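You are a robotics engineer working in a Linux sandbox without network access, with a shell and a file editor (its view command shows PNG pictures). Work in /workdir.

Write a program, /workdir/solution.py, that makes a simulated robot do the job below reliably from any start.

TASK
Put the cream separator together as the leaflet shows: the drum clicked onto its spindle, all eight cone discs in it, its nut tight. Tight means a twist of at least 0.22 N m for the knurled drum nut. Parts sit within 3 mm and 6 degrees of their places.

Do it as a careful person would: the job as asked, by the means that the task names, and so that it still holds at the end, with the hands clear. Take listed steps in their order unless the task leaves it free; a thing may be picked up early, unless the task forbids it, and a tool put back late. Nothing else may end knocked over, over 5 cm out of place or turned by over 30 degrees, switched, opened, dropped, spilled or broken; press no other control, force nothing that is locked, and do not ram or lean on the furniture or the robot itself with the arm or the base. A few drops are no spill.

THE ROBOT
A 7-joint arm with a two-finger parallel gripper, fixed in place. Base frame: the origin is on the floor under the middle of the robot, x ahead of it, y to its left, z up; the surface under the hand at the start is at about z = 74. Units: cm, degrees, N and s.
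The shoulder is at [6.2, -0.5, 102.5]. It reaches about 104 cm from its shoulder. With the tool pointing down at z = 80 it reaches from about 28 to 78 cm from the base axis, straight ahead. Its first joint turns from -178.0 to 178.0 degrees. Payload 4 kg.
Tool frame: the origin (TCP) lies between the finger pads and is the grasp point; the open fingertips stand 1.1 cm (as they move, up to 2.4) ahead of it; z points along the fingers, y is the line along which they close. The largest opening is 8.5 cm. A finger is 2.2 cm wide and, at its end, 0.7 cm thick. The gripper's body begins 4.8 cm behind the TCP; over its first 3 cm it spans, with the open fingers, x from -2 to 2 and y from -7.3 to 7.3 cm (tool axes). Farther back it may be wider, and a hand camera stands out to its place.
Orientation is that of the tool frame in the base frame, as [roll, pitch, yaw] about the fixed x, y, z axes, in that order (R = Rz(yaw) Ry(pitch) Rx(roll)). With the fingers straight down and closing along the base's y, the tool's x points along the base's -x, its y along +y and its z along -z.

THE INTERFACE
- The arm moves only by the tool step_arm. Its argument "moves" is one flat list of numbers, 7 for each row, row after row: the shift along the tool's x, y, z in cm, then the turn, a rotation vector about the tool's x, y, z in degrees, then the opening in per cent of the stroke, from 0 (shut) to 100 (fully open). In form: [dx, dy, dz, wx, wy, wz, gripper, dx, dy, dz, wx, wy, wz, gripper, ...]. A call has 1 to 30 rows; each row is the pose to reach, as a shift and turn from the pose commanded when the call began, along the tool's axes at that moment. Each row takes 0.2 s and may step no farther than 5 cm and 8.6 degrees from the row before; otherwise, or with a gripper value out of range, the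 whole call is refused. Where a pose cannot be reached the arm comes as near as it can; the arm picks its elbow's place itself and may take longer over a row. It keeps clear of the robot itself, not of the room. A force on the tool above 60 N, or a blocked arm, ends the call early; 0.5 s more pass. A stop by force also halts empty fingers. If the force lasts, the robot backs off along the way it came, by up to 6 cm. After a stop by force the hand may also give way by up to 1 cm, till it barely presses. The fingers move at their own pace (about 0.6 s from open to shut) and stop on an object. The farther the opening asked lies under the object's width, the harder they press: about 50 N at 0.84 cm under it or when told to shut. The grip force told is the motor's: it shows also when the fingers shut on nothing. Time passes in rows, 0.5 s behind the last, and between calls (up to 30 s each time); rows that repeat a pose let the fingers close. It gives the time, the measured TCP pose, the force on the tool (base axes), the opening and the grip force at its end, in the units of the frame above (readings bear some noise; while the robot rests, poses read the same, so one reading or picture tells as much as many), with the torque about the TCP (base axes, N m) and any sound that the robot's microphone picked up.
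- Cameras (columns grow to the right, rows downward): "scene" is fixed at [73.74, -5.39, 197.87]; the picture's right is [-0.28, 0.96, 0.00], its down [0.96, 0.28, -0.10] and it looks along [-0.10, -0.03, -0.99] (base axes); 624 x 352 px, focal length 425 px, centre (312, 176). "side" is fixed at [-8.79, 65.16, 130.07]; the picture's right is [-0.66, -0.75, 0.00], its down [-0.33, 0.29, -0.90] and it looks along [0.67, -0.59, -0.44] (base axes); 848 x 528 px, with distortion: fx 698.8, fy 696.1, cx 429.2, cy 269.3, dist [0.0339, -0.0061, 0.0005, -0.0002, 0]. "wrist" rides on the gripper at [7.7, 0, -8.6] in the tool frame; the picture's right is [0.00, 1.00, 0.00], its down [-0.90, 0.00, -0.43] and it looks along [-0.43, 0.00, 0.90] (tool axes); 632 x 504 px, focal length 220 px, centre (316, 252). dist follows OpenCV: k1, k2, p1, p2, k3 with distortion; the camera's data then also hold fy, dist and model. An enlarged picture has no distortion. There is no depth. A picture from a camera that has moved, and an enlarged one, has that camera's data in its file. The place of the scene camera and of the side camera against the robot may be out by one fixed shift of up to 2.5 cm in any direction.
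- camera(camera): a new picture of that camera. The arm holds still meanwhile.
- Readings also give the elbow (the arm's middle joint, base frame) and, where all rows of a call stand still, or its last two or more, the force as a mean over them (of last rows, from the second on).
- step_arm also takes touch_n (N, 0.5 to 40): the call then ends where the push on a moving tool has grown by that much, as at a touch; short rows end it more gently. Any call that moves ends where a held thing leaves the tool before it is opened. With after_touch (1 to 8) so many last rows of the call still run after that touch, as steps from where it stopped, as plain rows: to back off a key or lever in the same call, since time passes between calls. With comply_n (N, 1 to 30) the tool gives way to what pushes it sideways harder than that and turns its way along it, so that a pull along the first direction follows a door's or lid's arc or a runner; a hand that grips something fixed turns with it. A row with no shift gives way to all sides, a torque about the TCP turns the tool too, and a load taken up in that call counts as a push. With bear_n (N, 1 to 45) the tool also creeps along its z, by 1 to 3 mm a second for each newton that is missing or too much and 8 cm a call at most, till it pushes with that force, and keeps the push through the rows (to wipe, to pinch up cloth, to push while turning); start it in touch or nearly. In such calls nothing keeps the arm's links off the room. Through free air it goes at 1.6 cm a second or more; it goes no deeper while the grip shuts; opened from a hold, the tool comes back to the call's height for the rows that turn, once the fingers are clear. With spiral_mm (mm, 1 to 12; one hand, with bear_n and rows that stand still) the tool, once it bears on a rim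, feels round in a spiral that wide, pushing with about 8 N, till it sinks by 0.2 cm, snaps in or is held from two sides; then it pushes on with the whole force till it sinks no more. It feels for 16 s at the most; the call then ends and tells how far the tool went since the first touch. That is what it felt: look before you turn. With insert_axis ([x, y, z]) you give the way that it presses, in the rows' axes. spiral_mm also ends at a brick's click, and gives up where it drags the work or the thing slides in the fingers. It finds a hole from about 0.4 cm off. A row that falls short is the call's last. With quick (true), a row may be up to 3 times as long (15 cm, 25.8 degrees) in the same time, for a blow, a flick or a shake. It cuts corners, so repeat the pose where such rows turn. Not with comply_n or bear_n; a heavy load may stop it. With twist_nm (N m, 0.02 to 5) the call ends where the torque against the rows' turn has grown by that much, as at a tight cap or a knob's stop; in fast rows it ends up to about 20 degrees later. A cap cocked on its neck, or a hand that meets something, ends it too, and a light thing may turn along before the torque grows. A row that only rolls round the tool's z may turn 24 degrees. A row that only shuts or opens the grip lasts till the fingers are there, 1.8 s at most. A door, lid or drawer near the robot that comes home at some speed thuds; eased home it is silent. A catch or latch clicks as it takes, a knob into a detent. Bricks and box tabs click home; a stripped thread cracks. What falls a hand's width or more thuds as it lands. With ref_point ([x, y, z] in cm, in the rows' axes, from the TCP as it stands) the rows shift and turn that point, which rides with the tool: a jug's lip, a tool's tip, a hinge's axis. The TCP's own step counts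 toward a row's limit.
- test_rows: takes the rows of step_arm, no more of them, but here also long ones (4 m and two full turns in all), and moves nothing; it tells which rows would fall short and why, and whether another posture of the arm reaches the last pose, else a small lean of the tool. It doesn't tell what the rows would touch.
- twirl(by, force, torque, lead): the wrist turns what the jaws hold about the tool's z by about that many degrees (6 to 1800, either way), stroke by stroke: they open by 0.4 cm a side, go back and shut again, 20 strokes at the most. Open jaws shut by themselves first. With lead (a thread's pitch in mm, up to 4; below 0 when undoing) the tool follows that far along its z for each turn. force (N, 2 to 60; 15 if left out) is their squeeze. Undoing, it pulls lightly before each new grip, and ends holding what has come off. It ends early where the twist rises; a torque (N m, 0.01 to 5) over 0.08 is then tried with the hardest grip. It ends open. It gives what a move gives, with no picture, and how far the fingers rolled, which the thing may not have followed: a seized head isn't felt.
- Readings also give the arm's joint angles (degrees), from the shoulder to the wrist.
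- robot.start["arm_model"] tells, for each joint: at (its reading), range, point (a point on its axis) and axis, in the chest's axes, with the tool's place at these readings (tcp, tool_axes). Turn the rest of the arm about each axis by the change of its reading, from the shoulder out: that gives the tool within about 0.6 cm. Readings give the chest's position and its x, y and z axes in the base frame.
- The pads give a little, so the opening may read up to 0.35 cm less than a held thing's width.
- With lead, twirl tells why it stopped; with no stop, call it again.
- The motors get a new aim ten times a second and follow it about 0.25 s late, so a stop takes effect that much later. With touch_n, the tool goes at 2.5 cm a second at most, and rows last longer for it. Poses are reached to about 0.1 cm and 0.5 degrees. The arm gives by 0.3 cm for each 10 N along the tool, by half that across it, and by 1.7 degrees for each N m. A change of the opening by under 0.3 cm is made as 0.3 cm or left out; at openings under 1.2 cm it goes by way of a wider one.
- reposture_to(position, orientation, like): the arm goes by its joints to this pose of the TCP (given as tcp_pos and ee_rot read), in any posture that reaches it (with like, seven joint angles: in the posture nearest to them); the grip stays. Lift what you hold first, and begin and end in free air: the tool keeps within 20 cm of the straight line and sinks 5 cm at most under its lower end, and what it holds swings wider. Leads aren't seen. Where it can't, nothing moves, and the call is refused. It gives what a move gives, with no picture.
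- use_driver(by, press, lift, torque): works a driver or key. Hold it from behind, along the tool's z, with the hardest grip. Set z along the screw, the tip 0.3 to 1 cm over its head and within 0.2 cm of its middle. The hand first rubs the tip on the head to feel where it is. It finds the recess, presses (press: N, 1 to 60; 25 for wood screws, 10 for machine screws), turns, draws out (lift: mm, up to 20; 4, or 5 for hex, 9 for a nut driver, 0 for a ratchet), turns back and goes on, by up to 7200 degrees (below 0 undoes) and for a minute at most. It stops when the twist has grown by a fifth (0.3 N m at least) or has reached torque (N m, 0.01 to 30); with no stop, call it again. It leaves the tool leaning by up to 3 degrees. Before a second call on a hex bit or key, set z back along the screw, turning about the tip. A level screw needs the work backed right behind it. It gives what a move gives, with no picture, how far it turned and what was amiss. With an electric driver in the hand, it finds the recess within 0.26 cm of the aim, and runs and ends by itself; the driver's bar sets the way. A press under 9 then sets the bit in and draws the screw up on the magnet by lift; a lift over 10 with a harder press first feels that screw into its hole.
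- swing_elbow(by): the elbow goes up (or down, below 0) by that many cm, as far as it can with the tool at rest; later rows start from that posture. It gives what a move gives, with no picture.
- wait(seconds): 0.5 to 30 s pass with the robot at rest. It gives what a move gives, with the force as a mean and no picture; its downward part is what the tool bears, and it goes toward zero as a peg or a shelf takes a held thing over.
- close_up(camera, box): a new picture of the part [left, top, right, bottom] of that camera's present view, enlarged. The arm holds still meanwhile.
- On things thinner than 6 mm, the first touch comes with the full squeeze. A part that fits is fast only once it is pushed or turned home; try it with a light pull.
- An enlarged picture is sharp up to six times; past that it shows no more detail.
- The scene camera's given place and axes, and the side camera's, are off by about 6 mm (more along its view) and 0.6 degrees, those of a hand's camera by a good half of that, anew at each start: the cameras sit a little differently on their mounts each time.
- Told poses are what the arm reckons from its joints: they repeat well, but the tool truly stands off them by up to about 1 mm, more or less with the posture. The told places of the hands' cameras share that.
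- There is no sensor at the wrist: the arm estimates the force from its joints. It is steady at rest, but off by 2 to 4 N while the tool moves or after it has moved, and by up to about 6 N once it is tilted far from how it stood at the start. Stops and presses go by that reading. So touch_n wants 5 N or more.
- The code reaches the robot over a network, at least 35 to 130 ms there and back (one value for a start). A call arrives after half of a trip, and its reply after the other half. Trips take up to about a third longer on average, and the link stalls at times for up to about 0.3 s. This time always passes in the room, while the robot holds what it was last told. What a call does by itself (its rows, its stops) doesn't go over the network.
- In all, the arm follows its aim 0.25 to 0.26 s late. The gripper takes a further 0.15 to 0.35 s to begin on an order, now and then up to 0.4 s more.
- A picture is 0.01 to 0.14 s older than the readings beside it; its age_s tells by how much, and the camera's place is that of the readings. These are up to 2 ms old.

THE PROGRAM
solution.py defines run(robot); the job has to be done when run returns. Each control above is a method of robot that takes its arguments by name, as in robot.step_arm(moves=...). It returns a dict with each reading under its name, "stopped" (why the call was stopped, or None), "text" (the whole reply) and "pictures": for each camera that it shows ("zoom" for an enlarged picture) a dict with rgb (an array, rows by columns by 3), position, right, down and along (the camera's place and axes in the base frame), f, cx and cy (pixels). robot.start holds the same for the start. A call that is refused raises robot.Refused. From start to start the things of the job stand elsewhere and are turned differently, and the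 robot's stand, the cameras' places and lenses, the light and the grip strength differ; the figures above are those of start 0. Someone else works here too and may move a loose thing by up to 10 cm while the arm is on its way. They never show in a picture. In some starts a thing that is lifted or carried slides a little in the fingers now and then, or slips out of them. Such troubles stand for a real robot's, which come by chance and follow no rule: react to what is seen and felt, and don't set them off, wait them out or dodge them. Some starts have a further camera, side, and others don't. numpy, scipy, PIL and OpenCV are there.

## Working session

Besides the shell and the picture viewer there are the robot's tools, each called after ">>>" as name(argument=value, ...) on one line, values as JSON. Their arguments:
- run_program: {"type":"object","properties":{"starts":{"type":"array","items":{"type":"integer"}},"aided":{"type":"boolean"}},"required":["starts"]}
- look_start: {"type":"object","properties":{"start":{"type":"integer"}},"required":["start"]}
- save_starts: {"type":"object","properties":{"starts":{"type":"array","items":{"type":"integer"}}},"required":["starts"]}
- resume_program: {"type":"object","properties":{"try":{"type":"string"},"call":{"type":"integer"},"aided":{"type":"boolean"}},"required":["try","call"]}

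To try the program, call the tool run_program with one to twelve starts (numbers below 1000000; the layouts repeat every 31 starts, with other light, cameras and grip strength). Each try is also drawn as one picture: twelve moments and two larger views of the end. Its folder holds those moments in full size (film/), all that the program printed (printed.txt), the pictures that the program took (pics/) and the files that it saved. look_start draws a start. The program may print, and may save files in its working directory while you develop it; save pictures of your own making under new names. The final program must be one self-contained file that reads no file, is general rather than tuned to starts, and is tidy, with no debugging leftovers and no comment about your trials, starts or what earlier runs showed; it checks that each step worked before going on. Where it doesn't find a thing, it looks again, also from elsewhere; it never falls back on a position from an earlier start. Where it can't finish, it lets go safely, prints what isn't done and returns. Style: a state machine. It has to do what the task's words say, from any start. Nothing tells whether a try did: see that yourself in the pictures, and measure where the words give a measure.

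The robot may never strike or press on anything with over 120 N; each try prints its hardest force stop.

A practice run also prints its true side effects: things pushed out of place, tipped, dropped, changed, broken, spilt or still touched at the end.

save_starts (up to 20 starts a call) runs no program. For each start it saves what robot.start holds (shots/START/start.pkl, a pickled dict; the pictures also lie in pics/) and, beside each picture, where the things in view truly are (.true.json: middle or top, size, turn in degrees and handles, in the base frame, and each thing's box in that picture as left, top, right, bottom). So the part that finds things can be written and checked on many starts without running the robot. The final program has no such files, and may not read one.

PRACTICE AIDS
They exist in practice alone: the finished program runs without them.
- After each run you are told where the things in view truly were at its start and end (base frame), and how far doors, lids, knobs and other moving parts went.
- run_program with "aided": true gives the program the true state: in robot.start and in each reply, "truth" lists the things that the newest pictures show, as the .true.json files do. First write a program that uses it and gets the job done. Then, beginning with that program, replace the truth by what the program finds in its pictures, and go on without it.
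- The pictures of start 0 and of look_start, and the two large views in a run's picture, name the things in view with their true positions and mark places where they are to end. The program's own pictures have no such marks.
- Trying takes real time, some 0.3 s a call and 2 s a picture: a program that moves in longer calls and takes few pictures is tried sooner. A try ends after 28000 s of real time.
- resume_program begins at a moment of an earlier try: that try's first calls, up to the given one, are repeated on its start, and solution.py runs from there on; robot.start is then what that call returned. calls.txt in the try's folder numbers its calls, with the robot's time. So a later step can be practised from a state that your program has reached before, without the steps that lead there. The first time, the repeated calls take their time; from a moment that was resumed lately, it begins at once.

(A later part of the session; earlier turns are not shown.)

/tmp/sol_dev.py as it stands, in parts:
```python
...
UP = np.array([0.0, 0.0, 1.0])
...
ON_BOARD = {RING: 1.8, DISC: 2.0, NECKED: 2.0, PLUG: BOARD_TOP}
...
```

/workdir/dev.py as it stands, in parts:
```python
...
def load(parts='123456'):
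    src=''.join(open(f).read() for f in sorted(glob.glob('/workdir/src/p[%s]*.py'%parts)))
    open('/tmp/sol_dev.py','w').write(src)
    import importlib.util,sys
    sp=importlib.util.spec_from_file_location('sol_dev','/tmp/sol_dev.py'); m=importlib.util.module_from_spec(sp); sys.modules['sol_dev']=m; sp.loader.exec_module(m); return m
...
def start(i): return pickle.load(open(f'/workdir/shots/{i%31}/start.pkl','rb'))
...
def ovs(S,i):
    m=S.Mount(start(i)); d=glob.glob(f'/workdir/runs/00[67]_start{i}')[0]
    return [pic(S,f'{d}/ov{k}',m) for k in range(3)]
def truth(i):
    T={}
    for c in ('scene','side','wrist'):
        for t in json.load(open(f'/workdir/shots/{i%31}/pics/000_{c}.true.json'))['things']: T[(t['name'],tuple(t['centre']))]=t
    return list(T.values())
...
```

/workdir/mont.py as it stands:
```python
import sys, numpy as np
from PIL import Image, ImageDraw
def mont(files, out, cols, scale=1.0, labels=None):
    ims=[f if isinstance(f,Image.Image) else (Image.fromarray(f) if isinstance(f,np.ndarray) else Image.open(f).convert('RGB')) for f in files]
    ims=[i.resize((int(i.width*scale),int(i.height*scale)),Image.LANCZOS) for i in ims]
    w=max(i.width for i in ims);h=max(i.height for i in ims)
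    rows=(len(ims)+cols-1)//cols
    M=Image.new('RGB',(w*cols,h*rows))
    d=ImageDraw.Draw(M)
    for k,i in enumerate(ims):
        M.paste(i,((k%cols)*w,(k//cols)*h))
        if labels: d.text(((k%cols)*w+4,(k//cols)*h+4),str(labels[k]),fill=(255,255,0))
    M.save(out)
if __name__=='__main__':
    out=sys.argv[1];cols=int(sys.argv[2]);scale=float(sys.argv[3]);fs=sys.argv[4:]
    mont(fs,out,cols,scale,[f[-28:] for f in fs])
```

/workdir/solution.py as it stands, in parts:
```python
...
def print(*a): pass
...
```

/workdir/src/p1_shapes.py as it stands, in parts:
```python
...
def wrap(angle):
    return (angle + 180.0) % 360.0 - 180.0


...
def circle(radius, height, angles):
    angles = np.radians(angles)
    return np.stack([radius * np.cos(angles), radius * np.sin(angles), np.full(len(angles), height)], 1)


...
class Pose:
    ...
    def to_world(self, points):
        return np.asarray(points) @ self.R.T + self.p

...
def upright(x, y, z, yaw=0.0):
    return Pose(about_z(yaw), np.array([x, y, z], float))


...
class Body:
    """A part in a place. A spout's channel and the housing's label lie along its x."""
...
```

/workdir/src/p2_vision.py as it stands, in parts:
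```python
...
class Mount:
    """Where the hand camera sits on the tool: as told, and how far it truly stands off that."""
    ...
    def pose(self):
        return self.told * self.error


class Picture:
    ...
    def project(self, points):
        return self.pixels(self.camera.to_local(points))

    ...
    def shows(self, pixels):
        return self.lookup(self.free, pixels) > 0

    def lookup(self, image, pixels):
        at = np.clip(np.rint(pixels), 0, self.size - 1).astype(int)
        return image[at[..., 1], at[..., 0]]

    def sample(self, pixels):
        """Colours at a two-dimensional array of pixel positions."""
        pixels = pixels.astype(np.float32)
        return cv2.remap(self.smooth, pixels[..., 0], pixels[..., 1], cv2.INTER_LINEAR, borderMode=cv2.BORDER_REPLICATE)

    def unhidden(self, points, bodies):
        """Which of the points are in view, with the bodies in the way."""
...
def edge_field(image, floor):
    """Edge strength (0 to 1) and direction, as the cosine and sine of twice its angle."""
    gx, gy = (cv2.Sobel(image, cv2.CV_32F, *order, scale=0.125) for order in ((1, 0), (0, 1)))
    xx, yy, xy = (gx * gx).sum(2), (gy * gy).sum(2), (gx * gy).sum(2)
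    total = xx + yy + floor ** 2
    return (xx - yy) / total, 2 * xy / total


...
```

View /workdir/start0/pics/000_side.png

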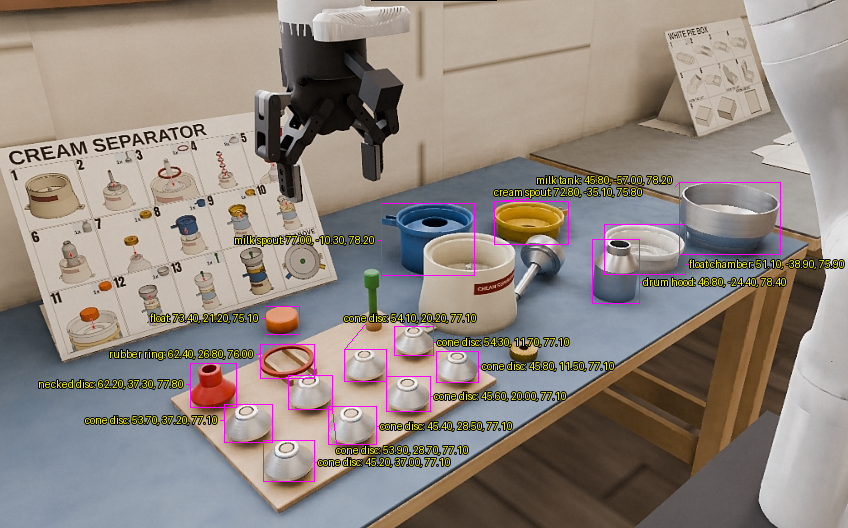

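```bash
cd /workdir && ls runs/ runs/006_start0 runs/005_start0 | head -150 | tr '\n' ' '; python3 mont.py v/a.png 3 0.9 runs/006_start0/ov0.png runs/006_start0/ov1.png runs/006_start0/ov2.png runs/007_start10/ov0.png runs/007_start10/ov1.png runs/007_start10/ov2.png; cat solution.py; cat src/dev0.py; nproc; free -g
```

```text
runs/: 002_start0 004_start0 005_start0 006_start0 006_start1 007_start10 007_start11 007_start12 007_start13 007_start2 007_start3 007_start4 007_start5 007_start6 007_start7 007_start8 007_start9  runs/005_start0: calls.txt cham0.pkl cham0.png cham1.pkl cham1.png cham2.pkl cham2.png cham3.pkl cham3.png cream0.pkl cream0.png cream1.pkl cream1.png cream2.pkl cream2.png cream3.pkl cream3.png disc0.pkl disc0.png disc1.pkl disc1.png disc2.pkl disc2.png disc3.pkl disc3.png drum0.pkl drum0.png drum1.pkl drum1.png drum2.pkl drum2.png drum3.pkl drum3.png film film.png float0.pkl float0.png float1.pkl float1.png float2.pkl float2.png float3.pkl float3.png g0.pkl g0.png g100.pkl g100.png g50.pkl g50.png gs.pkl gs.png hood0.pkl hood0.png hood1.pkl hood1.png hood2.pkl hood2.png hood3.pkl hood3.png hous0.pkl hous0.png hous1.pkl hous1.png hous10.pkl hous10.png hous11.pkl hous11.png hous12.pkl hous12.png hous13.pkl hous13.png hous2.pkl hous2.png hous3.pkl hous3.png hous4.pkl hous4.png hous5.pkl hous5.png hous6.pkl hous6.png hous7.pkl hous7.png hous8.pkl hous8.png hous9.pkl hous9.png milk0.pkl milk0.png milk1.pkl milk1.png milk2.pkl milk2.png milk3.pkl milk3.png neck0.pkl neck0.png neck1.pkl neck1.png neck2.pkl neck2.png neck3.pkl neck3.png nut0.pkl nut0.png nut1.pkl nut1.png nut2.pkl nut2.png nut3.pkl nut3.png pics plug0.pkl plug0.png plug1.pkl plug1.png plug2.pkl plug2.png plug3.pkl plug3.png printed.txt ring0.pkl ring0.png ring1.pkl ring1.png ring2.pkl ring2.png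 ring3.pkl ring3.png solution.py import numpy as np, pickle, time
from PIL import Image
from scipy.spatial.transform import Rotation as Rot
def pose_of(r):
    return Rot.from_euler('xyz', r['ee_rot'], degrees=True).as_matrix(), np.array(r['tcp_pos'], float)
DOWN = np.diag([-1., 1, -1])
def rz(a): return Rot.from_euler('z', a, degrees=True).as_matrix()
def ry(a): return Rot.from_euler('y', a, degrees=True).as_matrix()
def rx(a): return Rot.from_euler('x', a, degrees=True).as_matrix()
class A:
    def __init__(s, robot):
        s.robot = robot; s.r = robot.start; s.g = 100; s.n = 0; s.log = []
    def go(s, R, p, g=None, step=4.5, turn=8., verbose=False, **kw):
        if g is not None: s.g = g
        while True:
            R0, p0 = pose_of(s.r)
            d = R0.T @ (np.array(p) - p0); w = Rot.from_matrix(R0.T @ R).as_rotvec(degrees=True)
            n = int(max(1, np.ceil(np.linalg.norm(d) / step), np.ceil(np.linalg.norm(w) / turn)))
            rows = [[*(d * k / n), *(w * k / n), s.g] for k in range(1, min(n, 30) + 1)]
            s.r = s.robot.step_arm(moves=[float(x) for r in rows for x in r], **kw)
            R1, p1 = pose_of(s.r)
            if verbose: print(s.r['text'])
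            print('go t=%.1f'%s.r['time'], np.round(p, 2), 'err', np.round(p1 - p, 2), np.round(Rot.from_matrix(R.T @ R1).as_rotvec(degrees=True), 2), s.r['stopped'], s.r['joint angles'], s.r['contact_force'], s.r['width'], list(s.r.get('pictures',{})))
            if n <= 30 or s.r['stopped']: return s.r
    def keep(s, name, r, key):
        p = dict(r['pictures'][key]); rgb = p.pop('rgb')
        Image.fromarray(rgb).save('%s.png' % name)
        p.update({k: r.get(k, s.r.get(k)) for k in ('tcp_pos', 'ee_rot', 'joint angles', 'width')})
        pickle.dump(p, open('%s.pkl' % name, 'wb'))
        p['rgb'] = rgb
        return p
    def cam(s):
        R, p = pose_of(s.r)
        c = p + R @ [7.65, 0, -8.65]
        return c, R @ np.array([[0, 1, 0], [-.9026, 0, -.4305], [-.4305, 0, .9026]]).T
    def zoom(s, name, X, rad):
        c, M = s.cam(); q = M.T @ (np.array(X) - c)
        u, v = 316 + 219.9 * q[0] / q[2], 252 + 219.9 * q[1] / q[2]; h = 219.9 * rad / q[2]
        b = [max(0, u - h), max(0, v - h), min(632, u + h), min(504, v + h)]
        r = s.robot.close_up(camera='wrist', box=[int(round(x)) for x in b])
        return s.keep(name, r, 'zoom')
    def view(s, X, dist, az, tilt, off=-12):
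        """camera at dist from X; tool yaw az, tool pitched by tilt"""
        R = rz(az) @ DOWN @ ry(tilt)
        d = R @ ry(off) @ [0, 0, 1]
        c = np.array(X) - dist * d
        return s.go(R, c - R @ [7.65, 0, -8.65])
SH = np.array([6.0, 0, 102.5]); L1, L2, L3 = 42.1, 31.45, 30.95
def ik(R, p, swivel=0.):
    W = p - L3 * R[:, 2]; v = W - SH; d = np.linalg.norm(v)
    if d > L1 + L2 - .3: return None
    u = v / d; a = (L1 ** 2 - L2 ** 2 + d * d) / (2 * d); h = np.sqrt(max(L1 ** 2 - a * a, 0))
    up = np.array([0, 0, 1.]) - u[2] * u; up /= np.linalg.norm(up); s = np.radians(swivel)
    E = a * u + h * (np.cos(s) * up + np.sin(s) * np.cross(up, u))
    q1 = np.degrees(np.arctan2(E[1], E[0])); q2 = np.degrees(np.arccos(E[2] / L1))
    if E[:2] @ v[:2] < 0: q1 = (q1 + 360) % 360 - 180; q2 = -q2
    A = rz(q1) @ ry(q2); f = A.T @ (v - E) / L2
    q3 = -np.degrees(np.arctan2(f[1], f[0])); q4 = np.degrees(np.arccos(np.clip(f[2], -1, 1)))
    B = (A @ rz(-q3) @ ry(q4)).T @ R @ rz(180)
    q5 = -np.degrees(np.arctan2(B[1, 2], B[0, 2])); q6 = np.degrees(np.arccos(np.clip(B[2, 2], -1, 1)))
    C = (rz(-q5) @ ry(q6)).T @ B
    return np.array([q1, q2, q3, q4, q5, q6, -np.degrees(np.arctan2(C[1, 0], C[0, 0]))])
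def jump(a, R, p, sw=0):
    q = ik(R, np.array(p, float), sw); t = a.r['time']
    if q is None: print('no ik', p); return False
    try:
        a.r = a.robot.reposture_to(position=[float(x) for x in p], orientation=[float(x) for x in Rot.from_matrix(R).as_euler('xyz', degrees=True)], like=[float(x) for x in q])
    except a.robot.Refused as e:
        print('refused', e, np.round(q)); return False
    R1, p1 = pose_of(a.r)
    print('jump dt=%.1f' % (a.r['time'] - t), np.round(p, 1), 'err', np.round(p1 - p, 2), np.round(Rot.from_matrix(R.T @ R1).as_rotvec(degrees=True), 1), a.r['stopped'], np.round(q), np.round(np.array(a.r['joint angles']) - q, 1), a.r['contact_force'])
    return True
def vpose(X, dist, az, tilt, off=-12):
    R = rz(az) @ DOWN @ ry(tilt); c = np.array(X) - dist * (R @ ry(off) @ [0, 0, 1])
    return R, c - R @ [7.65, 0, -8.65]
def print(*a): pass
def run(robot):
    a = A(robot)
    R,p=pose_of(a.r); a.go(R,[p[0],p[1],114])
    R = rz(180)@DOWN@ry(13)
    for i,y in enumerate((-33,0,33)):
        if i==0: jump(a,R,[48,y,118])
        else: a.go(R,[48,y,118])
        a.keep('ov%d'%i, robot.close_up(camera='wrist',box=[109,0,523,330]),'zoom')
    a.go(rz(180)@DOWN@ry(45),[58,20,108])
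    a.keep('lf', robot.close_up(camera='wrist',box=[134,0,498,290]),'zoom')
import numpy as np, pickle, time
from PIL import Image
from scipy.spatial.transform import Rotation as Rot
def pose_of(r):
    return Rot.from_euler('xyz', r['ee_rot'], degrees=True).as_matrix(), np.array(r['tcp_pos'], float)
DOWN = np.diag([-1., 1, -1])
def rz(a): return Rot.from_euler('z', a, degrees=True).as_matrix()
def ry(a): return Rot.from_euler('y', a, degrees=True).as_matrix()
def rx(a): return Rot.from_euler('x', a, degrees=True).as_matrix()
class A:
    def __init__(s, robot):
        s.robot = robot; s.r = robot.start; s.g = 100; s.n = 0; s.log = []
    def go(s, R, p, g=None, step=4.5, turn=8., verbose=False, **kw):
        if g is not None: s.g = g
        while True:
            R0, p0 = pose_of(s.r)
            d = R0.T @ (np.array(p) - p0); w = Rot.from_matrix(R0.T @ R).as_rotvec(degrees=True)
            n = int(max(1, np.ceil(np.linalg.norm(d) / step), np.ceil(np.linalg.norm(w) / turn)))
            rows = [[*(d * k / n), *(w * k / n), s.g] for k in range(1, min(n, 30) + 1)]
            s.r = s.robot.step_arm(moves=[float(x) for r in rows for x in r], **kw)
            R1, p1 = pose_of(s.r)
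            if verbose: print(s.r['text'])
            print('go t=%.1f'%s.r['time'], np.round(p, 2), 'err', np.round(p1 - p, 2), np.round(Rot.from_matrix(R.T @ R1).as_rotvec(degrees=True), 2), s.r['stopped'], s.r['joint angles'], s.r['contact_force'], s.r['width'], list(s.r.get('pictures',{})))
            if n <= 30 or s.r['stopped']: return s.r
    def keep(s, name, r, key):
        p = dict(r['pictures'][key]); rgb = p.pop('rgb')
        Image.fromarray(rgb).save('%s.png' % name)
        p.update({k: r.get(k, s.r.get(k)) for k in ('tcp_pos', 'ee_rot', 'joint angles', 'width')})
        pickle.dump(p, open('%s.pkl' % name, 'wb'))
        p['rgb'] = rgb
        return p
    def cam(s):
        R, p = pose_of(s.r)
        c = p + R @ [7.65, 0, -8.65]
        return c, R @ np.array([[0, 1, 0], [-.9026, 0, -.4305], [-.4305, 0, .9026]]).T
    def zoom(s, name, X, rad):
        c, M = s.cam(); q = M.T @ (np.array(X) - c)
        u, v = 316 + 219.9 * q[0] / q[2], 252 + 219.9 * q[1] / q[2]; h = 219.9 * rad / q[2]
        b = [max(0, u - h), max(0, v - h), min(632, u + h), min(504, v + h)]
        r = s.robot.close_up(camera='wrist', box=[int(round(x)) for x in b])
        return s.keep(name, r, 'zoom')
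    def view(s, X, dist, az, tilt, off=-12):
        """camera at dist from X; tool yaw az, tool pitched by tilt"""
        R = rz(az) @ DOWN @ ry(tilt)
        d = R @ ry(off) @ [0, 0, 1]
        c = np.array(X) - dist * d
        return s.go(R, c - R @ [7.65, 0, -8.65])
2
               total        used        free      shared  buff/cache   available
Mem:               3           0           3           0           0           3
Swap:              0           0           0
```

View /workdir/v/a.png

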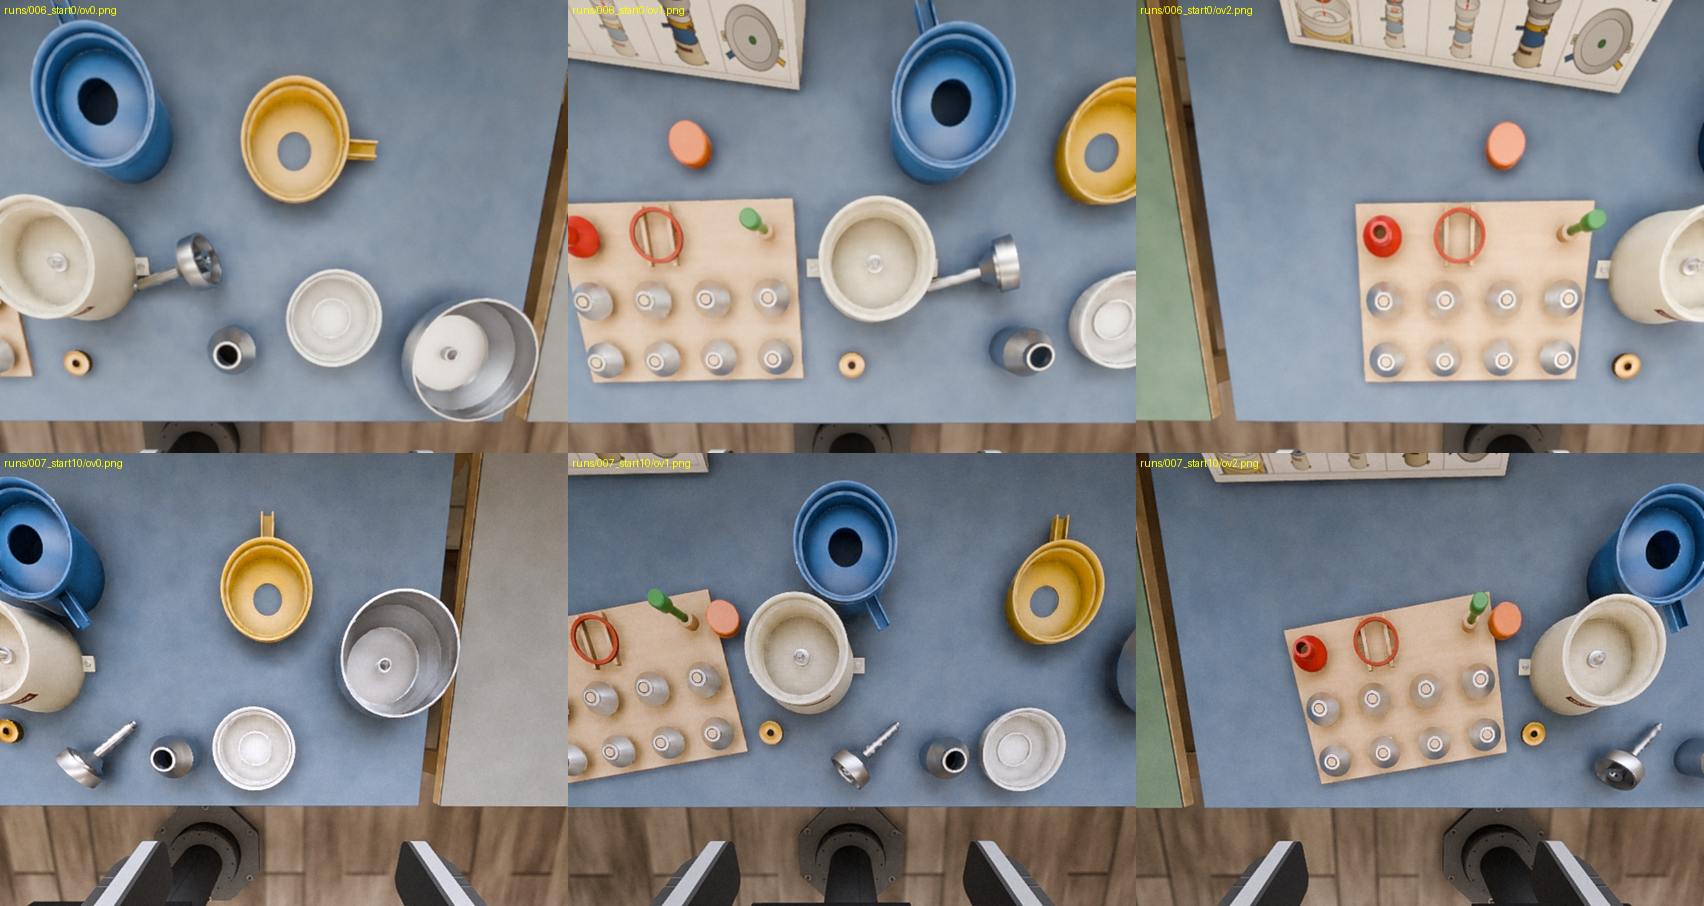

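View /workdir/runs/006_start0/lf.png

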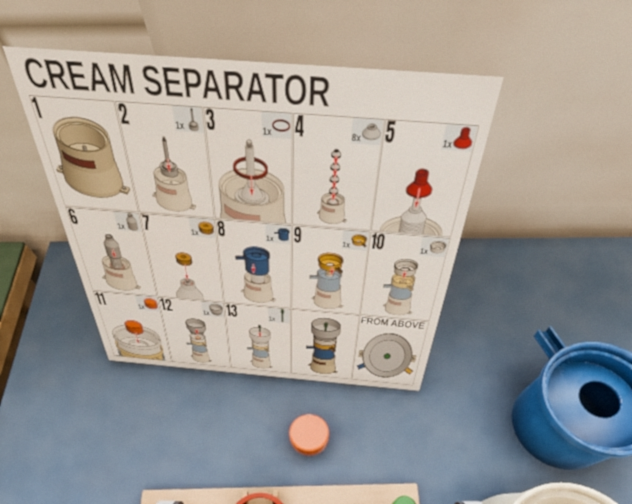

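```bash
cd /workdir && python3 - <<'E'
from dev import *
print(truth(0)[:3])
ims=[]
for i in range(14):
    d=glob.glob(f'/workdir/runs/00[67]_start{i}')[0]; ims.append(f'{d}/ov1.png')
mont(ims,'v/a.png',5,.6,list(range(14)))
E
```

```text
[{'name': 'rubber ring', 'centre': [62.4, 26.8, 76.0], 'size': [7.2, 7.2, 0.5], 'yaw': -89.0, 'tilt': 0, 'foot_top_z': [75.8, 76.3], 'box': [294, 259, 329, 290]}, {'name': 'cone disc', 'centre': [45.2, 37.0, 77.1], 'size': [5.5, 5.5, 2.2], 'yaw': -89.0, 'tilt': 0, 'foot_top_z': [76.0, 78.2], 'box': [354, 172, 386, 205]}, {'name': 'cone disc', 'centre': [45.4, 28.5, 77.1], 'size': [5.5, 5.5, 2.2], 'yaw': -89.0, 'tilt': 0, 'foot_top_z': [76.0, 78.2], 'box': [305, 173, 336, 206]}]
```

View /workdir/v/a.png

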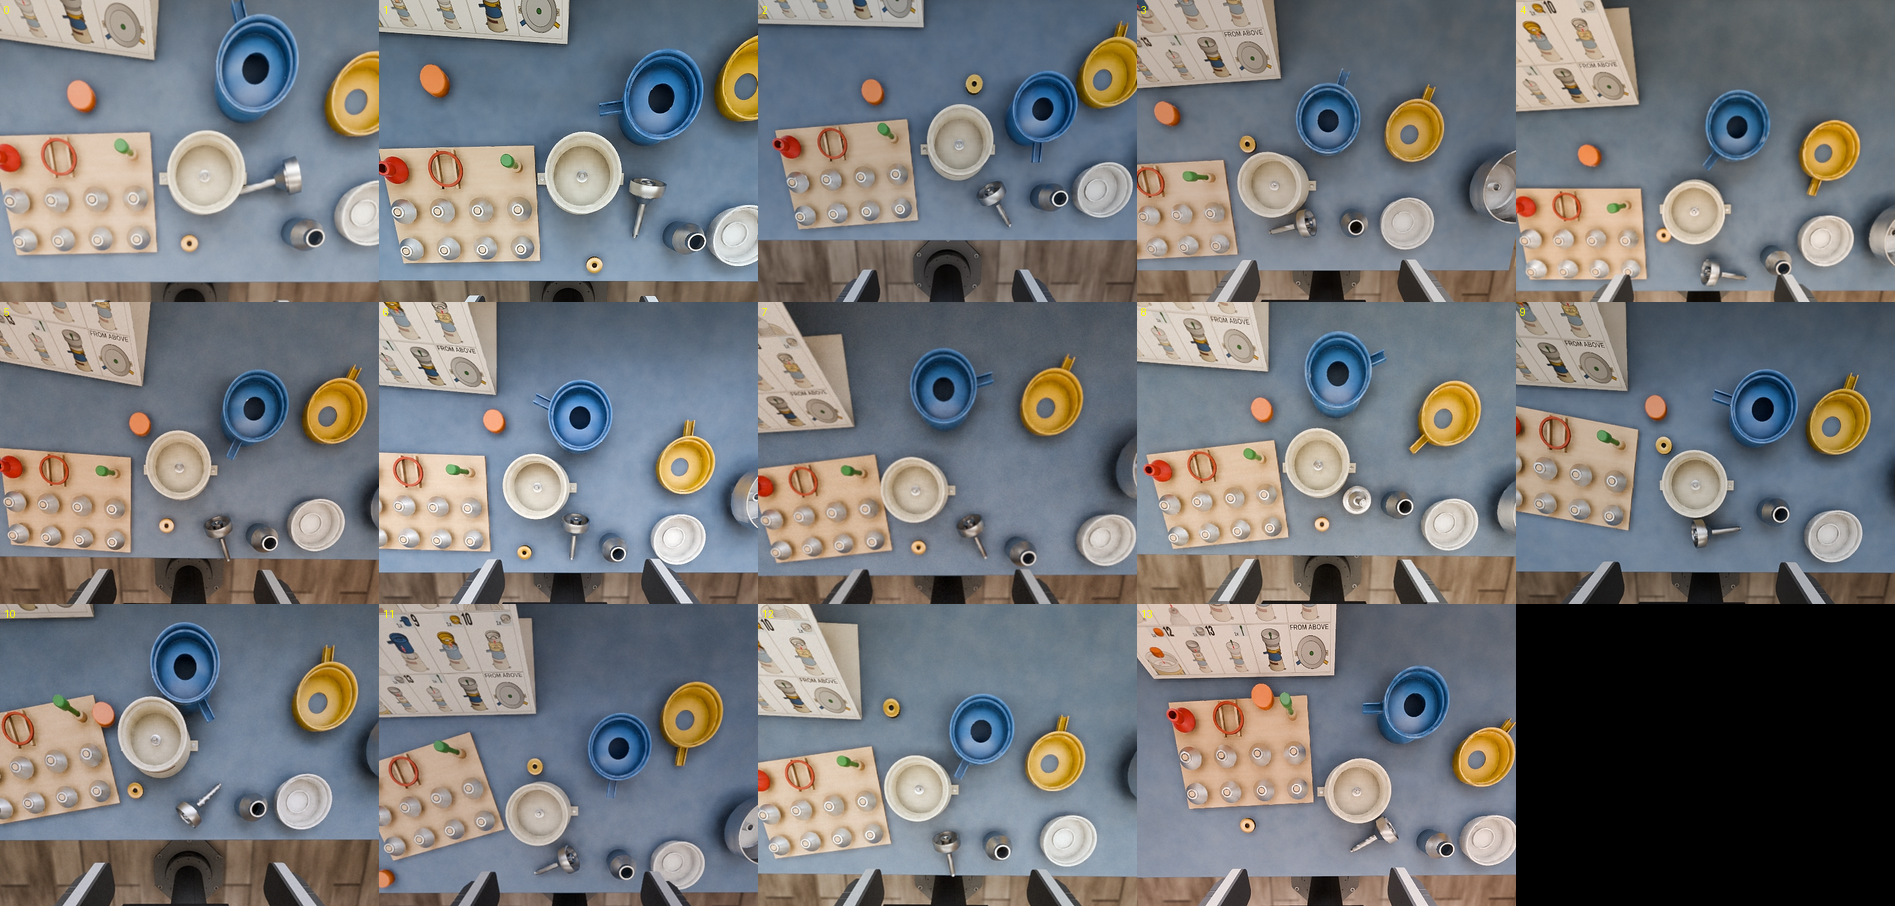

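```bash
cd /workdir && python3 - <<'E'
from dev import *
S=load('12')
np.set_printoptions(precision=2,suppress=True,linewidth=200)
for i in range(0,31,2):
    s=start(i); m=S.Mount(s); w=s['pictures']['wrist']
    print(i,s['chest position'],np.array(s['chest axes'])[0],m.told.p,m.told.R[:,2],round(w['f']),w['rgb'].shape,w['cx'],w['cy'],w.get('dist'),s['tcp_pos'],s['ee_rot'])
print(s['arm_model'])
E
```

```text
0 [0.01, -0.0, 102.47] [ 1. -0.  0.] [ 7.62 -0.05 -8.68] [-0.43 -0.    0.9 ] 220 (504, 632, 3) 316.0 252.0 None [46.65, 27.85, 105.86] [180.0, 0.0, 180.0]
2 [0.0, -0.01, 102.49] [ 1. -0.  0.] [ 7.72  0.09 -8.7 ] [-0.43 -0.    0.9 ] 220 (504, 632, 3) 316.0 252.0 None [44.89, 12.16, 106.57] [180.0, 0.0, -180.0]
4 [0.0, -0.02, 102.46] [1. 0. 0.] [ 7.65  0.08 -8.65] [-0.43 -0.    0.9 ] 220 (504, 632, 3) 316.0 252.0 None [27.56, 37.47, 105.52] [179.9, -0.1, -180.0]
6 [-0.01, 0.01, 102.46] [ 1. -0.  0.] [ 7.61  0.   -8.67] [-0.43  0.    0.9 ] 220 (504, 632, 3) 316.0 252.0 None [37.17, -19.77, 113.18] [180.0, 0.1, -180.0]
8 [-0.02, 0.0, 102.48] [ 1. -0.  0.] [ 7.74 -0.   -8.67] [-0.43 -0.    0.9 ] 220 (504, 632, 3) 316.0 252.0 None [45.11, 8.9, 112.77] [-180.0, 0.0, 179.9]
10 [0.0, 0.01, 102.48] [ 1. -0.  0.] [ 7.7  -0.06 -8.69] [-0.43  0.    0.9 ] 220 (504, 632, 3) 316.0 252.0 None [21.35, 30.98, 109.97] [180.0, 0.0, -180.0]
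12 [0.0, 0.01, 102.48] [ 1. -0.  0.] [ 7.73  0.07 -8.67] [-0.43  0.    0.9 ] 220 (504, 632, 3) 316.0 252.0 None [23.27, 29.53, 111.55] [180.0, 0.0, -180.0]
14 [-0.0, 0.0, 102.49] [ 1. -0.  0.] [ 7.61  0.03 -8.67] [-0.43  0.    0.9 ] 220 (504, 632, 3) 316.0 252.0 None [22.11, 30.43, 112.78] [-180.0, 0.0, 179.9]
16 [0.01, 0.01, 102.49] [ 1. -0.  0.] [ 7.67 -0.07 -8.69] [-0.43  0.    0.9 ] 220 (504, 632, 3) 316.0 252.0 None [45.8, 4.13, 107.35] [-179.9, 0.0, 179.9]
18 [-0.01, 0.01, 102.49] [ 1. -0.  0.] [ 7.69  0.05 -8.69] [-0.43  0.    0.9 ] 220 (504, 632, 3) 316.0 252.0 None [45.75, 4.69, 110.1] [-180.0, 0.0, 179.9]
20 [-0.01, -0.01, 102.48] [ 1. -0.  0.] [ 7.63  0.01 -8.67] [-0.43 -0.    0.9 ] 220 (504, 632, 3) 316.0 252.0 None [49.31, -22.82, 103.73] [180.0, 0.0, -180.0]
22 [-0.0, 0.01, 102.5] [ 1. -0.  0.] [ 7.75  0.05 -8.66] [-0.43  0.    0.9 ] 220 (504, 632, 3) 316.0 252.0 None [23.38, 39.15, 108.82] [-180.0, 0.0, 180.0]
24 [0.0, -0.0, 102.48] [ 1. -0.  0.] [ 7.72  0.01 -8.68] [-0.43 -0.    0.9 ] 220 (504, 632, 3) 316.0 252.0 None [44.33, 13.33, 112.69] [179.9, 0.0, -180.0]
26 [-0.01, 0.0, 102.47] [ 1. -0.  0.] [ 7.72 -0.04 -8.67] [-0.43  0.    0.9 ] 220 (504, 632, 3) 316.0 252.0 None [50.57, -7.07, 107.52] [180.0, 0.0, 180.0]
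28 [-0.0, 0.0, 102.48] [1. 0. 0.] [ 7.61  0.06 -8.69] [-0.43  0.    0.9 ] 220 (504, 632, 3) 316.0 252.0 None [47.03, -27.25, 107.21] [180.0, 0.0, 180.0]
30 [0.0, -0.0, 102.5] [ 1. -0.  0.] [ 7.62  0.05 -8.67] [-0.43  0.    0.9 ] 220 (504, 632, 3) 316.0 252.0 None [46.0, -1.68, 106.15] [-180.0, 0.1, 179.9]
{'at': [124.66, -44.01, 80.06, 90.74, 43.52, 96.28, 137.52], 'range': [[-175.0, 175.0], [-126.0, 126.0], [-175.0, 175.0], [2.0, 145.0], [-175.0, 175.0], [-117.0, 117.0], [-175.0, 175.0]], 'point': [[6.0, 0.0, -12.84], [6.44, 0.31, 0.0], [15.28, -11.35, 15.13], [23.24, -23.07, 30.7], [38.2, -8.8, 33.44], [45.97, -1.69, 34.61], [45.97, -1.67, 17.87]], 'axis': [[0.0, 0.0, 1.0], [-0.8225, -0.5687, 0.0], [-0.3951, 0.5715, -0.7192], [-0.5449, 0.4845, 0.6843], [-0.7344, -0.6697, -0.1106], [-0.6738, 0.7389, -0.0001], [-0.001, -0.0008, 1.0]], 'slides': [False, False, False, False, False, False, False], 'tcp': [45.99, -1.66, 3.66], 'tool_axes': [[-1.0, 0.002, -0.001], [0.002, 1.0, 0.0008], [0.001, 0.0008, -1.0]]}
```

```bash
cd /workdir && cat > src/p3_survey.py <<'E'


# ---------------------------------------------------------------- finding the parts

class Plan:
    """A raster over a stretch of the table, seen from above. Rows run along x, columns along y."""

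    CELL = 0.2

    def __init__(self, low, high):
        self.low = np.array(low, float)
        self.xy = np.stack(np.meshgrid(*(np.arange(a, b, self.CELL) for a, b in zip(low, high)), indexing='ij'), -1)

    def pixels(self, picture, z):
        camera = picture.camera
        return picture.pixels((self.xy @ camera.R[:2] + (z * UP - camera.p) @ camera.R).astype(np.float32))

    def view(self, picture, z):
        """The picture laid onto the level z, and the mask of what it covers."""
        pixels = self.pixels(picture, z)
        return picture.sample(pixels), picture.shows(pixels)

    def cells(self, points):
        return np.clip(np.rint((np.asarray(points)[..., :2] - self.low) / self.CELL).astype(int),
                       0, np.array(self.xy.shape[:2]) - 1)

    def at(self, image, points):
        cells = self.cells(points)
        return image[cells[..., 0], cells[..., 1]]

    def ring_score(self, picture, radius, z):
        """For each cell, how much of a circle round it shows as an edge, and how much of it is in view."""
        image, covered = self.view(picture, z)
        cosine, sine = edge_field(image, 3.0)
        steps = np.arange(-int(radius / self.CELL) - 3, int(radius / self.CELL) + 4) * self.CELL
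        rows, cols = np.meshgrid(steps, steps, indexing='ij')
        ring = np.exp(-0.5 * ((np.hypot(rows, cols) - radius) / 0.12) ** 2)
        ring, double = ring / ring.sum(), 2 * np.arctan2(rows, cols)
        parts = ((cosine * covered, ring * np.cos(double)), (sine * covered, ring * np.sin(double)),
                 (covered.astype(np.float32), ring))
        along, across, share = (cv2.filter2D(a, -1, np.float32(b), borderType=cv2.BORDER_CONSTANT) for a, b in parts)
        return along + across, share

    def standing(self, shape, z, pictures, count):
        """The likeliest places for a part that stands at the level z, with their scores."""
        total, weight, best = 0.0, 0.0, 0.0
        for picture in pictures:
            score, share = np.mean([self.ring_score(picture, r, z + h) for r, h in shape.marks], axis=0)
            score = cv2.dilate(score / np.maximum(share, 0.7), np.ones((2, 2)))
            total, weight, best = total + score * share, weight + share, np.maximum(best, score)
        scores = (best + total / np.maximum(weight, 0.7)) / 2
        peaks = np.argwhere((scores == ndimage.maximum_filter(scores, 15)) & (scores > 0.2))
        peaks = sorted(map(tuple, peaks), key=lambda cell: -scores[cell])[:count]
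        return [(Body(shape, upright(*self.xy[cell], z)), scores[cell]) for cell in peaks]


def hue_and_saturation(colours):
    hsv = cv2.cvtColor(np.float32(colours).reshape(-1, 1, 3) / 255, cv2.COLOR_RGB2HSV).reshape(np.shape(colours))
    return hsv[..., 0], hsv[..., 1]


def has_colour(colours, name):
    """Which of the colours pass for the named one."""
    hue, spread, palest, deepest = {
        'red': (4, 16, 0.5, 1), 'orange': (20, 12, 0.35, 1), 'yellow': (42, 14, 0.4, 1), 'brass': (36, 18, 0.25, 1),
        'green': (115, 45, 0.25, 1), 'blue': (208, 18, 0.55, 1), 'wood': (30, 16, 0.17, 0.55),
        'ivory': (40, 180, 0, 0.33), 'white': (0, 180, 0, 0.25), 'steel': (0, 180, 0, 0.4)}[name]
    hues, saturation = hue_and_saturation(colours)
    return (np.abs(wrap(hues - hue)) <= spread) & (saturation >= palest) & (saturation <= deepest)


def colours_at(points, pictures, bodies):
    """What the pictures show at those of the points that they see."""
    return np.concatenate([picture.lookup(picture.smooth, picture.project(points))[picture.unhidden(points, bodies)]
                           for picture in pictures])


def colour_match(body, pictures, others=()):
    """The share of a body's patch that shows in its own colour."""
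    points = body.pose.to_world(circle(*body.shape.patch, np.arange(0, 360, 15)))
    colours = colours_at(points, pictures, [body, *others])
    return has_colour(colours, body.shape.colour).mean() if len(colours) >= 5 else 0.5
E
cat > t2.py <<'E'
from dev import *
import sys
S=load('123')
np.set_printoptions(precision=2,suppress=True,linewidth=200)
names={'rubber ring':S.RING,'cone disc':S.DISC,'necked disc':S.NECKED,'drum hood':S.HOOD,'milk spout':S.MILK,'cream spout':S.CREAM,'float chamber':S.CHAMBER,'float':S.FLOAT,'milk tank':S.TANK}
for i in range(14):
    ps=ovs(S,i); plan=S.Plan((20,-80),(100,80)); t=time.time(); out=[]
    for sh in (S.HOUSING,S.TANK,S.MILK,S.CREAM,S.CHAMBER,S.HOOD,S.DRUM,S.DISC,S.NECKED,S.RING,S.FLOAT,S.NUT,S.PLUG):
        c=plan.standing(sh,74+S.ON_BOARD.get(sh,0),ps,12)
        c=[(b,s,S.colour_match(b,ps)) for b,s in c]
        good=[x for x in c if x[2]>.4]; n=8 if sh is S.DISC else 1
        T=[t_['centre'] for t_ in truth(i) if t_['name']==sh.name]
        err=max([min(np.hypot(*(b.pose.p[:2]-tt[:2])) for tt in T) for b,_,_ in good[:n]]) if T and good else -1
        out.append('%s %s/%s e%.1f'%(sh.name[-5:],'%.2f(%.1f)'%good[n-1][1:] if len(good)>=n else '--','%.2f'%good[n][1] if len(good)>n else '-',err))
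    print(i,'%.0fs'%(time.time()-t),' | '.join(out))
E
python3 t2.py
```

```text
0 6s using 0.71(1.0)/0.55 e-1.0 |  tank 0.89(1.0)/0.89 e0.3 | spout --/- e-1.0 | spout 0.92(0.7)/- e1.9 | amber 0.74(1.0)/0.50 e0.3 |  hood 0.90(1.0)/0.90 e0.2 |  base 0.78(0.9)/0.68 e-1.0 |  disc 0.83(1.0)/0.83 e0.4 |  disc 0.84(1.0)/- e0.4 |  ring 0.89(1.0)/0.89 e0.4 | float 0.98(1.0)/0.98 e0.4 | m nut 0.96(1.0)/- e-1.0 | plug --/- e-1.0
1 6s using 0.67(1.0)/0.62 e-1.0 |  tank 0.87(1.0)/0.87 e0.6 | spout 0.87(0.7)/0.87 e1.4 | spout 0.84(1.0)/- e2.7 | amber 0.76(1.0)/0.53 e0.8 |  hood 0.89(1.0)/0.89 e0.6 |  base 0.73(0.8)/0.64 e-1.0 |  disc 0.80(1.0)/0.80 e0.5 |  disc 0.88(0.9)/- e0.4 |  ring 0.89(0.7)/0.89 e0.6 | float 0.96(1.0)/0.82 e0.8 | m nut 0.89(1.0)/0.89 e-1.0 | plug 0.82(1.0)/0.82 e-1.0
2 6s using 0.71(1.0)/0.51 e-1.0 |  tank 0.88(1.0)/0.88 e0.7 | spout 0.91(0.6)/0.91 e1.1 | spout 0.90(1.0)/- e3.0 | amber 0.78(1.0)/0.78 e0.8 |  hood 0.89(1.0)/0.89 e0.7 |  base 0.72(0.8)/0.72 e-1.0 |  disc 0.80(1.0)/0.79 e0.8 |  disc 0.86(0.9)/- e0.9 |  ring 0.87(0.8)/0.87 e0.9 | float 0.97(1.0)/0.97 e1.0 | m nut 0.93(1.0)/0.93 e-1.0 | plug 0.76(1.0)/- e-1.0
3 6s using 0.73(1.0)/0.51 e-1.0 |  tank 0.80(1.0)/0.43 e0.5 | spout 0.92(0.5)/- e1.6 | spout 0.89(1.0)/0.89 e1.8 | amber 0.69(1.0)/0.49 e0.6 |  hood 0.86(1.0)/0.65 e0.4 |  base 0.72(1.0)/0.72 e-1.0 |  disc 0.81(1.0)/- e0.5 |  disc 0.85(1.0)/0.85 e0.4 |  ring 0.83(0.9)/- e0.3 | float 0.97(1.0)/0.97 e0.3 | m nut 0.96(1.0)/0.96 e-1.0 | plug 0.92(1.0)/0.92 e-1.0
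4 7s using 0.76(1.0)/0.62 e-1.0 |  tank 0.84(1.0)/0.40 e0.8 | spout 0.91(0.5)/- e1.3 | spout 0.90(1.0)/- e1.2 | amber 0.72(1.0)/0.51 e1.0 |  hood 0.79(1.0)/0.60 e0.8 |  base 0.83(0.5)/0.70 e-1.0 |  disc 0.69(1.0)/0.69 e1.1 |  disc 0.81(1.0)/- e0.7 |  ring 0.88(0.9)/0.88 e1.1 | float 0.98(1.0)/0.88 e0.8 | m nut 0.80(0.7)/- e-1.0 | plug --/- e-1.0
5 6s using 0.75(1.0)/0.65 e-1.0 |  tank 0.91(1.0)/0.91 e0.6 | spout 0.94(0.5)/0.94 e1.5 | spout 0.92(1.0)/- e2.5 | amber 0.75(1.0)/0.75 e0.4 |  hood 0.86(1.0)/0.86 e0.4 |  base 0.72(1.0)/0.69 e-1.0 |  disc 0.82(1.0)/0.57 e0.4 |  disc 0.88(1.0)/- e0.1 |  ring 0.87(1.0)/0.87 e0.2 | float 0.94(1.0)/0.92 e0.2 | m nut 0.97(0.9)/0.51 e-1.0 | plug --/- e-1.0
6 7s using 0.73(1.0)/0.59 e-1.0 |  tank 0.87(0.9)/0.40 e0.8 | spout 0.93(0.5)/- e1.7 | spout 0.93(0.8)/0.93 e1.4 | amber 0.76(1.0)/0.54 e0.9 |  hood 0.85(1.0)/0.68 e0.9 |  base 0.76(0.9)/0.76 e-1.0 |  disc 0.81(1.0)/- e0.8 |  disc 0.89(1.0)/0.89 e0.3 |  ring 0.85(1.0)/0.85 e0.4 | float 0.97(1.0)/0.97 e0.4 | m nut 0.95(1.0)/- e-1.0 | plug 0.84(1.0)/- e-1.0
7 7s using 0.74(1.0)/0.56 e-1.0 |  tank 0.85(1.0)/0.44 e0.1 | spout 0.93(0.6)/- e2.3 | spout 0.91(1.0)/- e2.2 | amber 0.76(1.0)/0.52 e0.2 |  hood 0.89(1.0)/0.62 e0.3 |  base 0.76(0.5)/0.70 e-1.0 |  disc 0.83(1.0)/0.82 e0.6 |  disc 0.87(1.0)/- e0.6 |  ring 0.85(0.9)/0.85 e0.6 | float 0.97(1.0)/0.97 e0.7 | m nut 0.97(1.0)/0.97 e-1.0 | plug 0.76(1.0)/0.76 e-1.0
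8 7s using 0.63(1.0)/0.62 e-1.0 |  tank 0.91(1.0)/0.41 e0.4 | spout 0.86(0.6)/- e1.6 | spout 0.88(1.0)/- e2.1 | amber 0.75(1.0)/0.75 e0.3 |  hood 0.88(1.0)/0.88 e0.4 |  base 0.72(0.8)/0.64 e-1.0 |  disc 0.70(1.0)/0.60 e0.7 |  disc 0.81(0.9)/- e0.6 |  ring 0.84(0.7)/0.84 e0.5 | float 0.97(1.0)/0.97 e0.2 | m nut 0.83(0.8)/0.52 e-1.0 | plug --/- e-1.0
9 7s using 0.71(1.0)/0.51 e-1.0 |  tank 0.86(1.0)/0.86 e0.7 | spout 0.93(0.5)/- e1.6 | spout 0.90(1.0)/- e1.1 | amber 0.75(1.0)/0.49 e0.5 |  hood 0.87(1.0)/0.63 e0.8 |  base 0.70(0.7)/0.70 e-1.0 |  disc 0.79(1.0)/0.79 e1.2 |  disc 0.89(1.0)/- e1.5 |  ring 0.88(1.0)/0.88 e1.0 | float 0.92(1.0)/0.73 e1.1 | m nut 0.81(0.9)/- e-1.0 | plug --/- e-1.0
10 7s using 0.70(1.0)/0.52 e-1.0 |  tank 0.85(0.9)/0.85 e1.0 | spout 0.90(0.5)/- e3.0 | spout 0.91(0.6)/0.91 e1.0 | amber 0.76(1.0)/0.76 e0.8 |  hood 0.88(1.0)/0.62 e0.9 |  base 0.71(0.6)/0.71 e-1.0 |  disc 0.78(1.0)/- e1.1 |  disc 0.89(1.0)/0.89 e0.9 |  ring 0.86(0.8)/- e1.2 | float 0.88(1.0)/0.78 e1.2 | m nut 0.85(1.0)/- e-1.0 | plug --/- e-1.0
11 7s using 0.76(1.0)/0.65 e-1.0 |  tank 0.88(0.9)/0.42 e0.4 | spout 0.92(0.4)/- e1.9 | spout 0.91(1.0)/0.91 e1.8 | amber 0.74(1.0)/0.50 e0.1 |  hood 0.77(1.0)/0.63 e0.3 |  base 0.77(0.7)/0.77 e-1.0 |  disc 0.87(1.0)/0.87 e0.4 |  disc 0.90(1.0)/0.90 e0.3 |  ring 0.86(1.0)/0.86 e0.3 | float 0.72(1.0)/- e1.3 | m nut 0.95(1.0)/0.95 e-1.0 | plug --/- e-1.0
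12 7s using 0.78(1.0)/0.53 e-1.0 |  tank 0.84(1.0)/0.84 e0.8 | spout --/- e-1.0 | spout 0.94(1.0)/0.94 e1.9 | amber 0.74(1.0)/0.49 e0.5 |  hood 0.86(1.0)/0.66 e0.4 |  base 0.75(0.8)/0.71 e-1.0 |  disc 0.85(1.0)/0.84 e0.4 |  disc 0.86(1.0)/- e0.4 |  ring 0.86(0.9)/0.86 e0.2 | float 0.97(1.0)/0.97 e0.2 | m nut 0.94(1.0)/- e-1.0 | plug 0.77(1.0)/- e-1.0
13 7s using 0.73(1.0)/0.56 e-1.0 |  tank 0.88(1.0)/0.88 e0.8 | spout 0.91(0.5)/0.91 e1.2 | spout 0.92(1.0)/- e2.8 | amber 0.78(1.0)/0.51 e0.9 |  hood 0.88(1.0)/0.58 e0.6 |  base 0.69(0.4)/0.69 e-1.0 |  disc 0.69(0.8)/0.68 e0.9 |  disc 0.82(0.9)/- e0.9 |  ring 0.86(0.7)/- e1.0 | float 0.92(1.0)/0.92 e0.8 | m nut 0.95(1.0)/0.45 e-1.0 | plug 0.70(1.0)/- e-1.0
```

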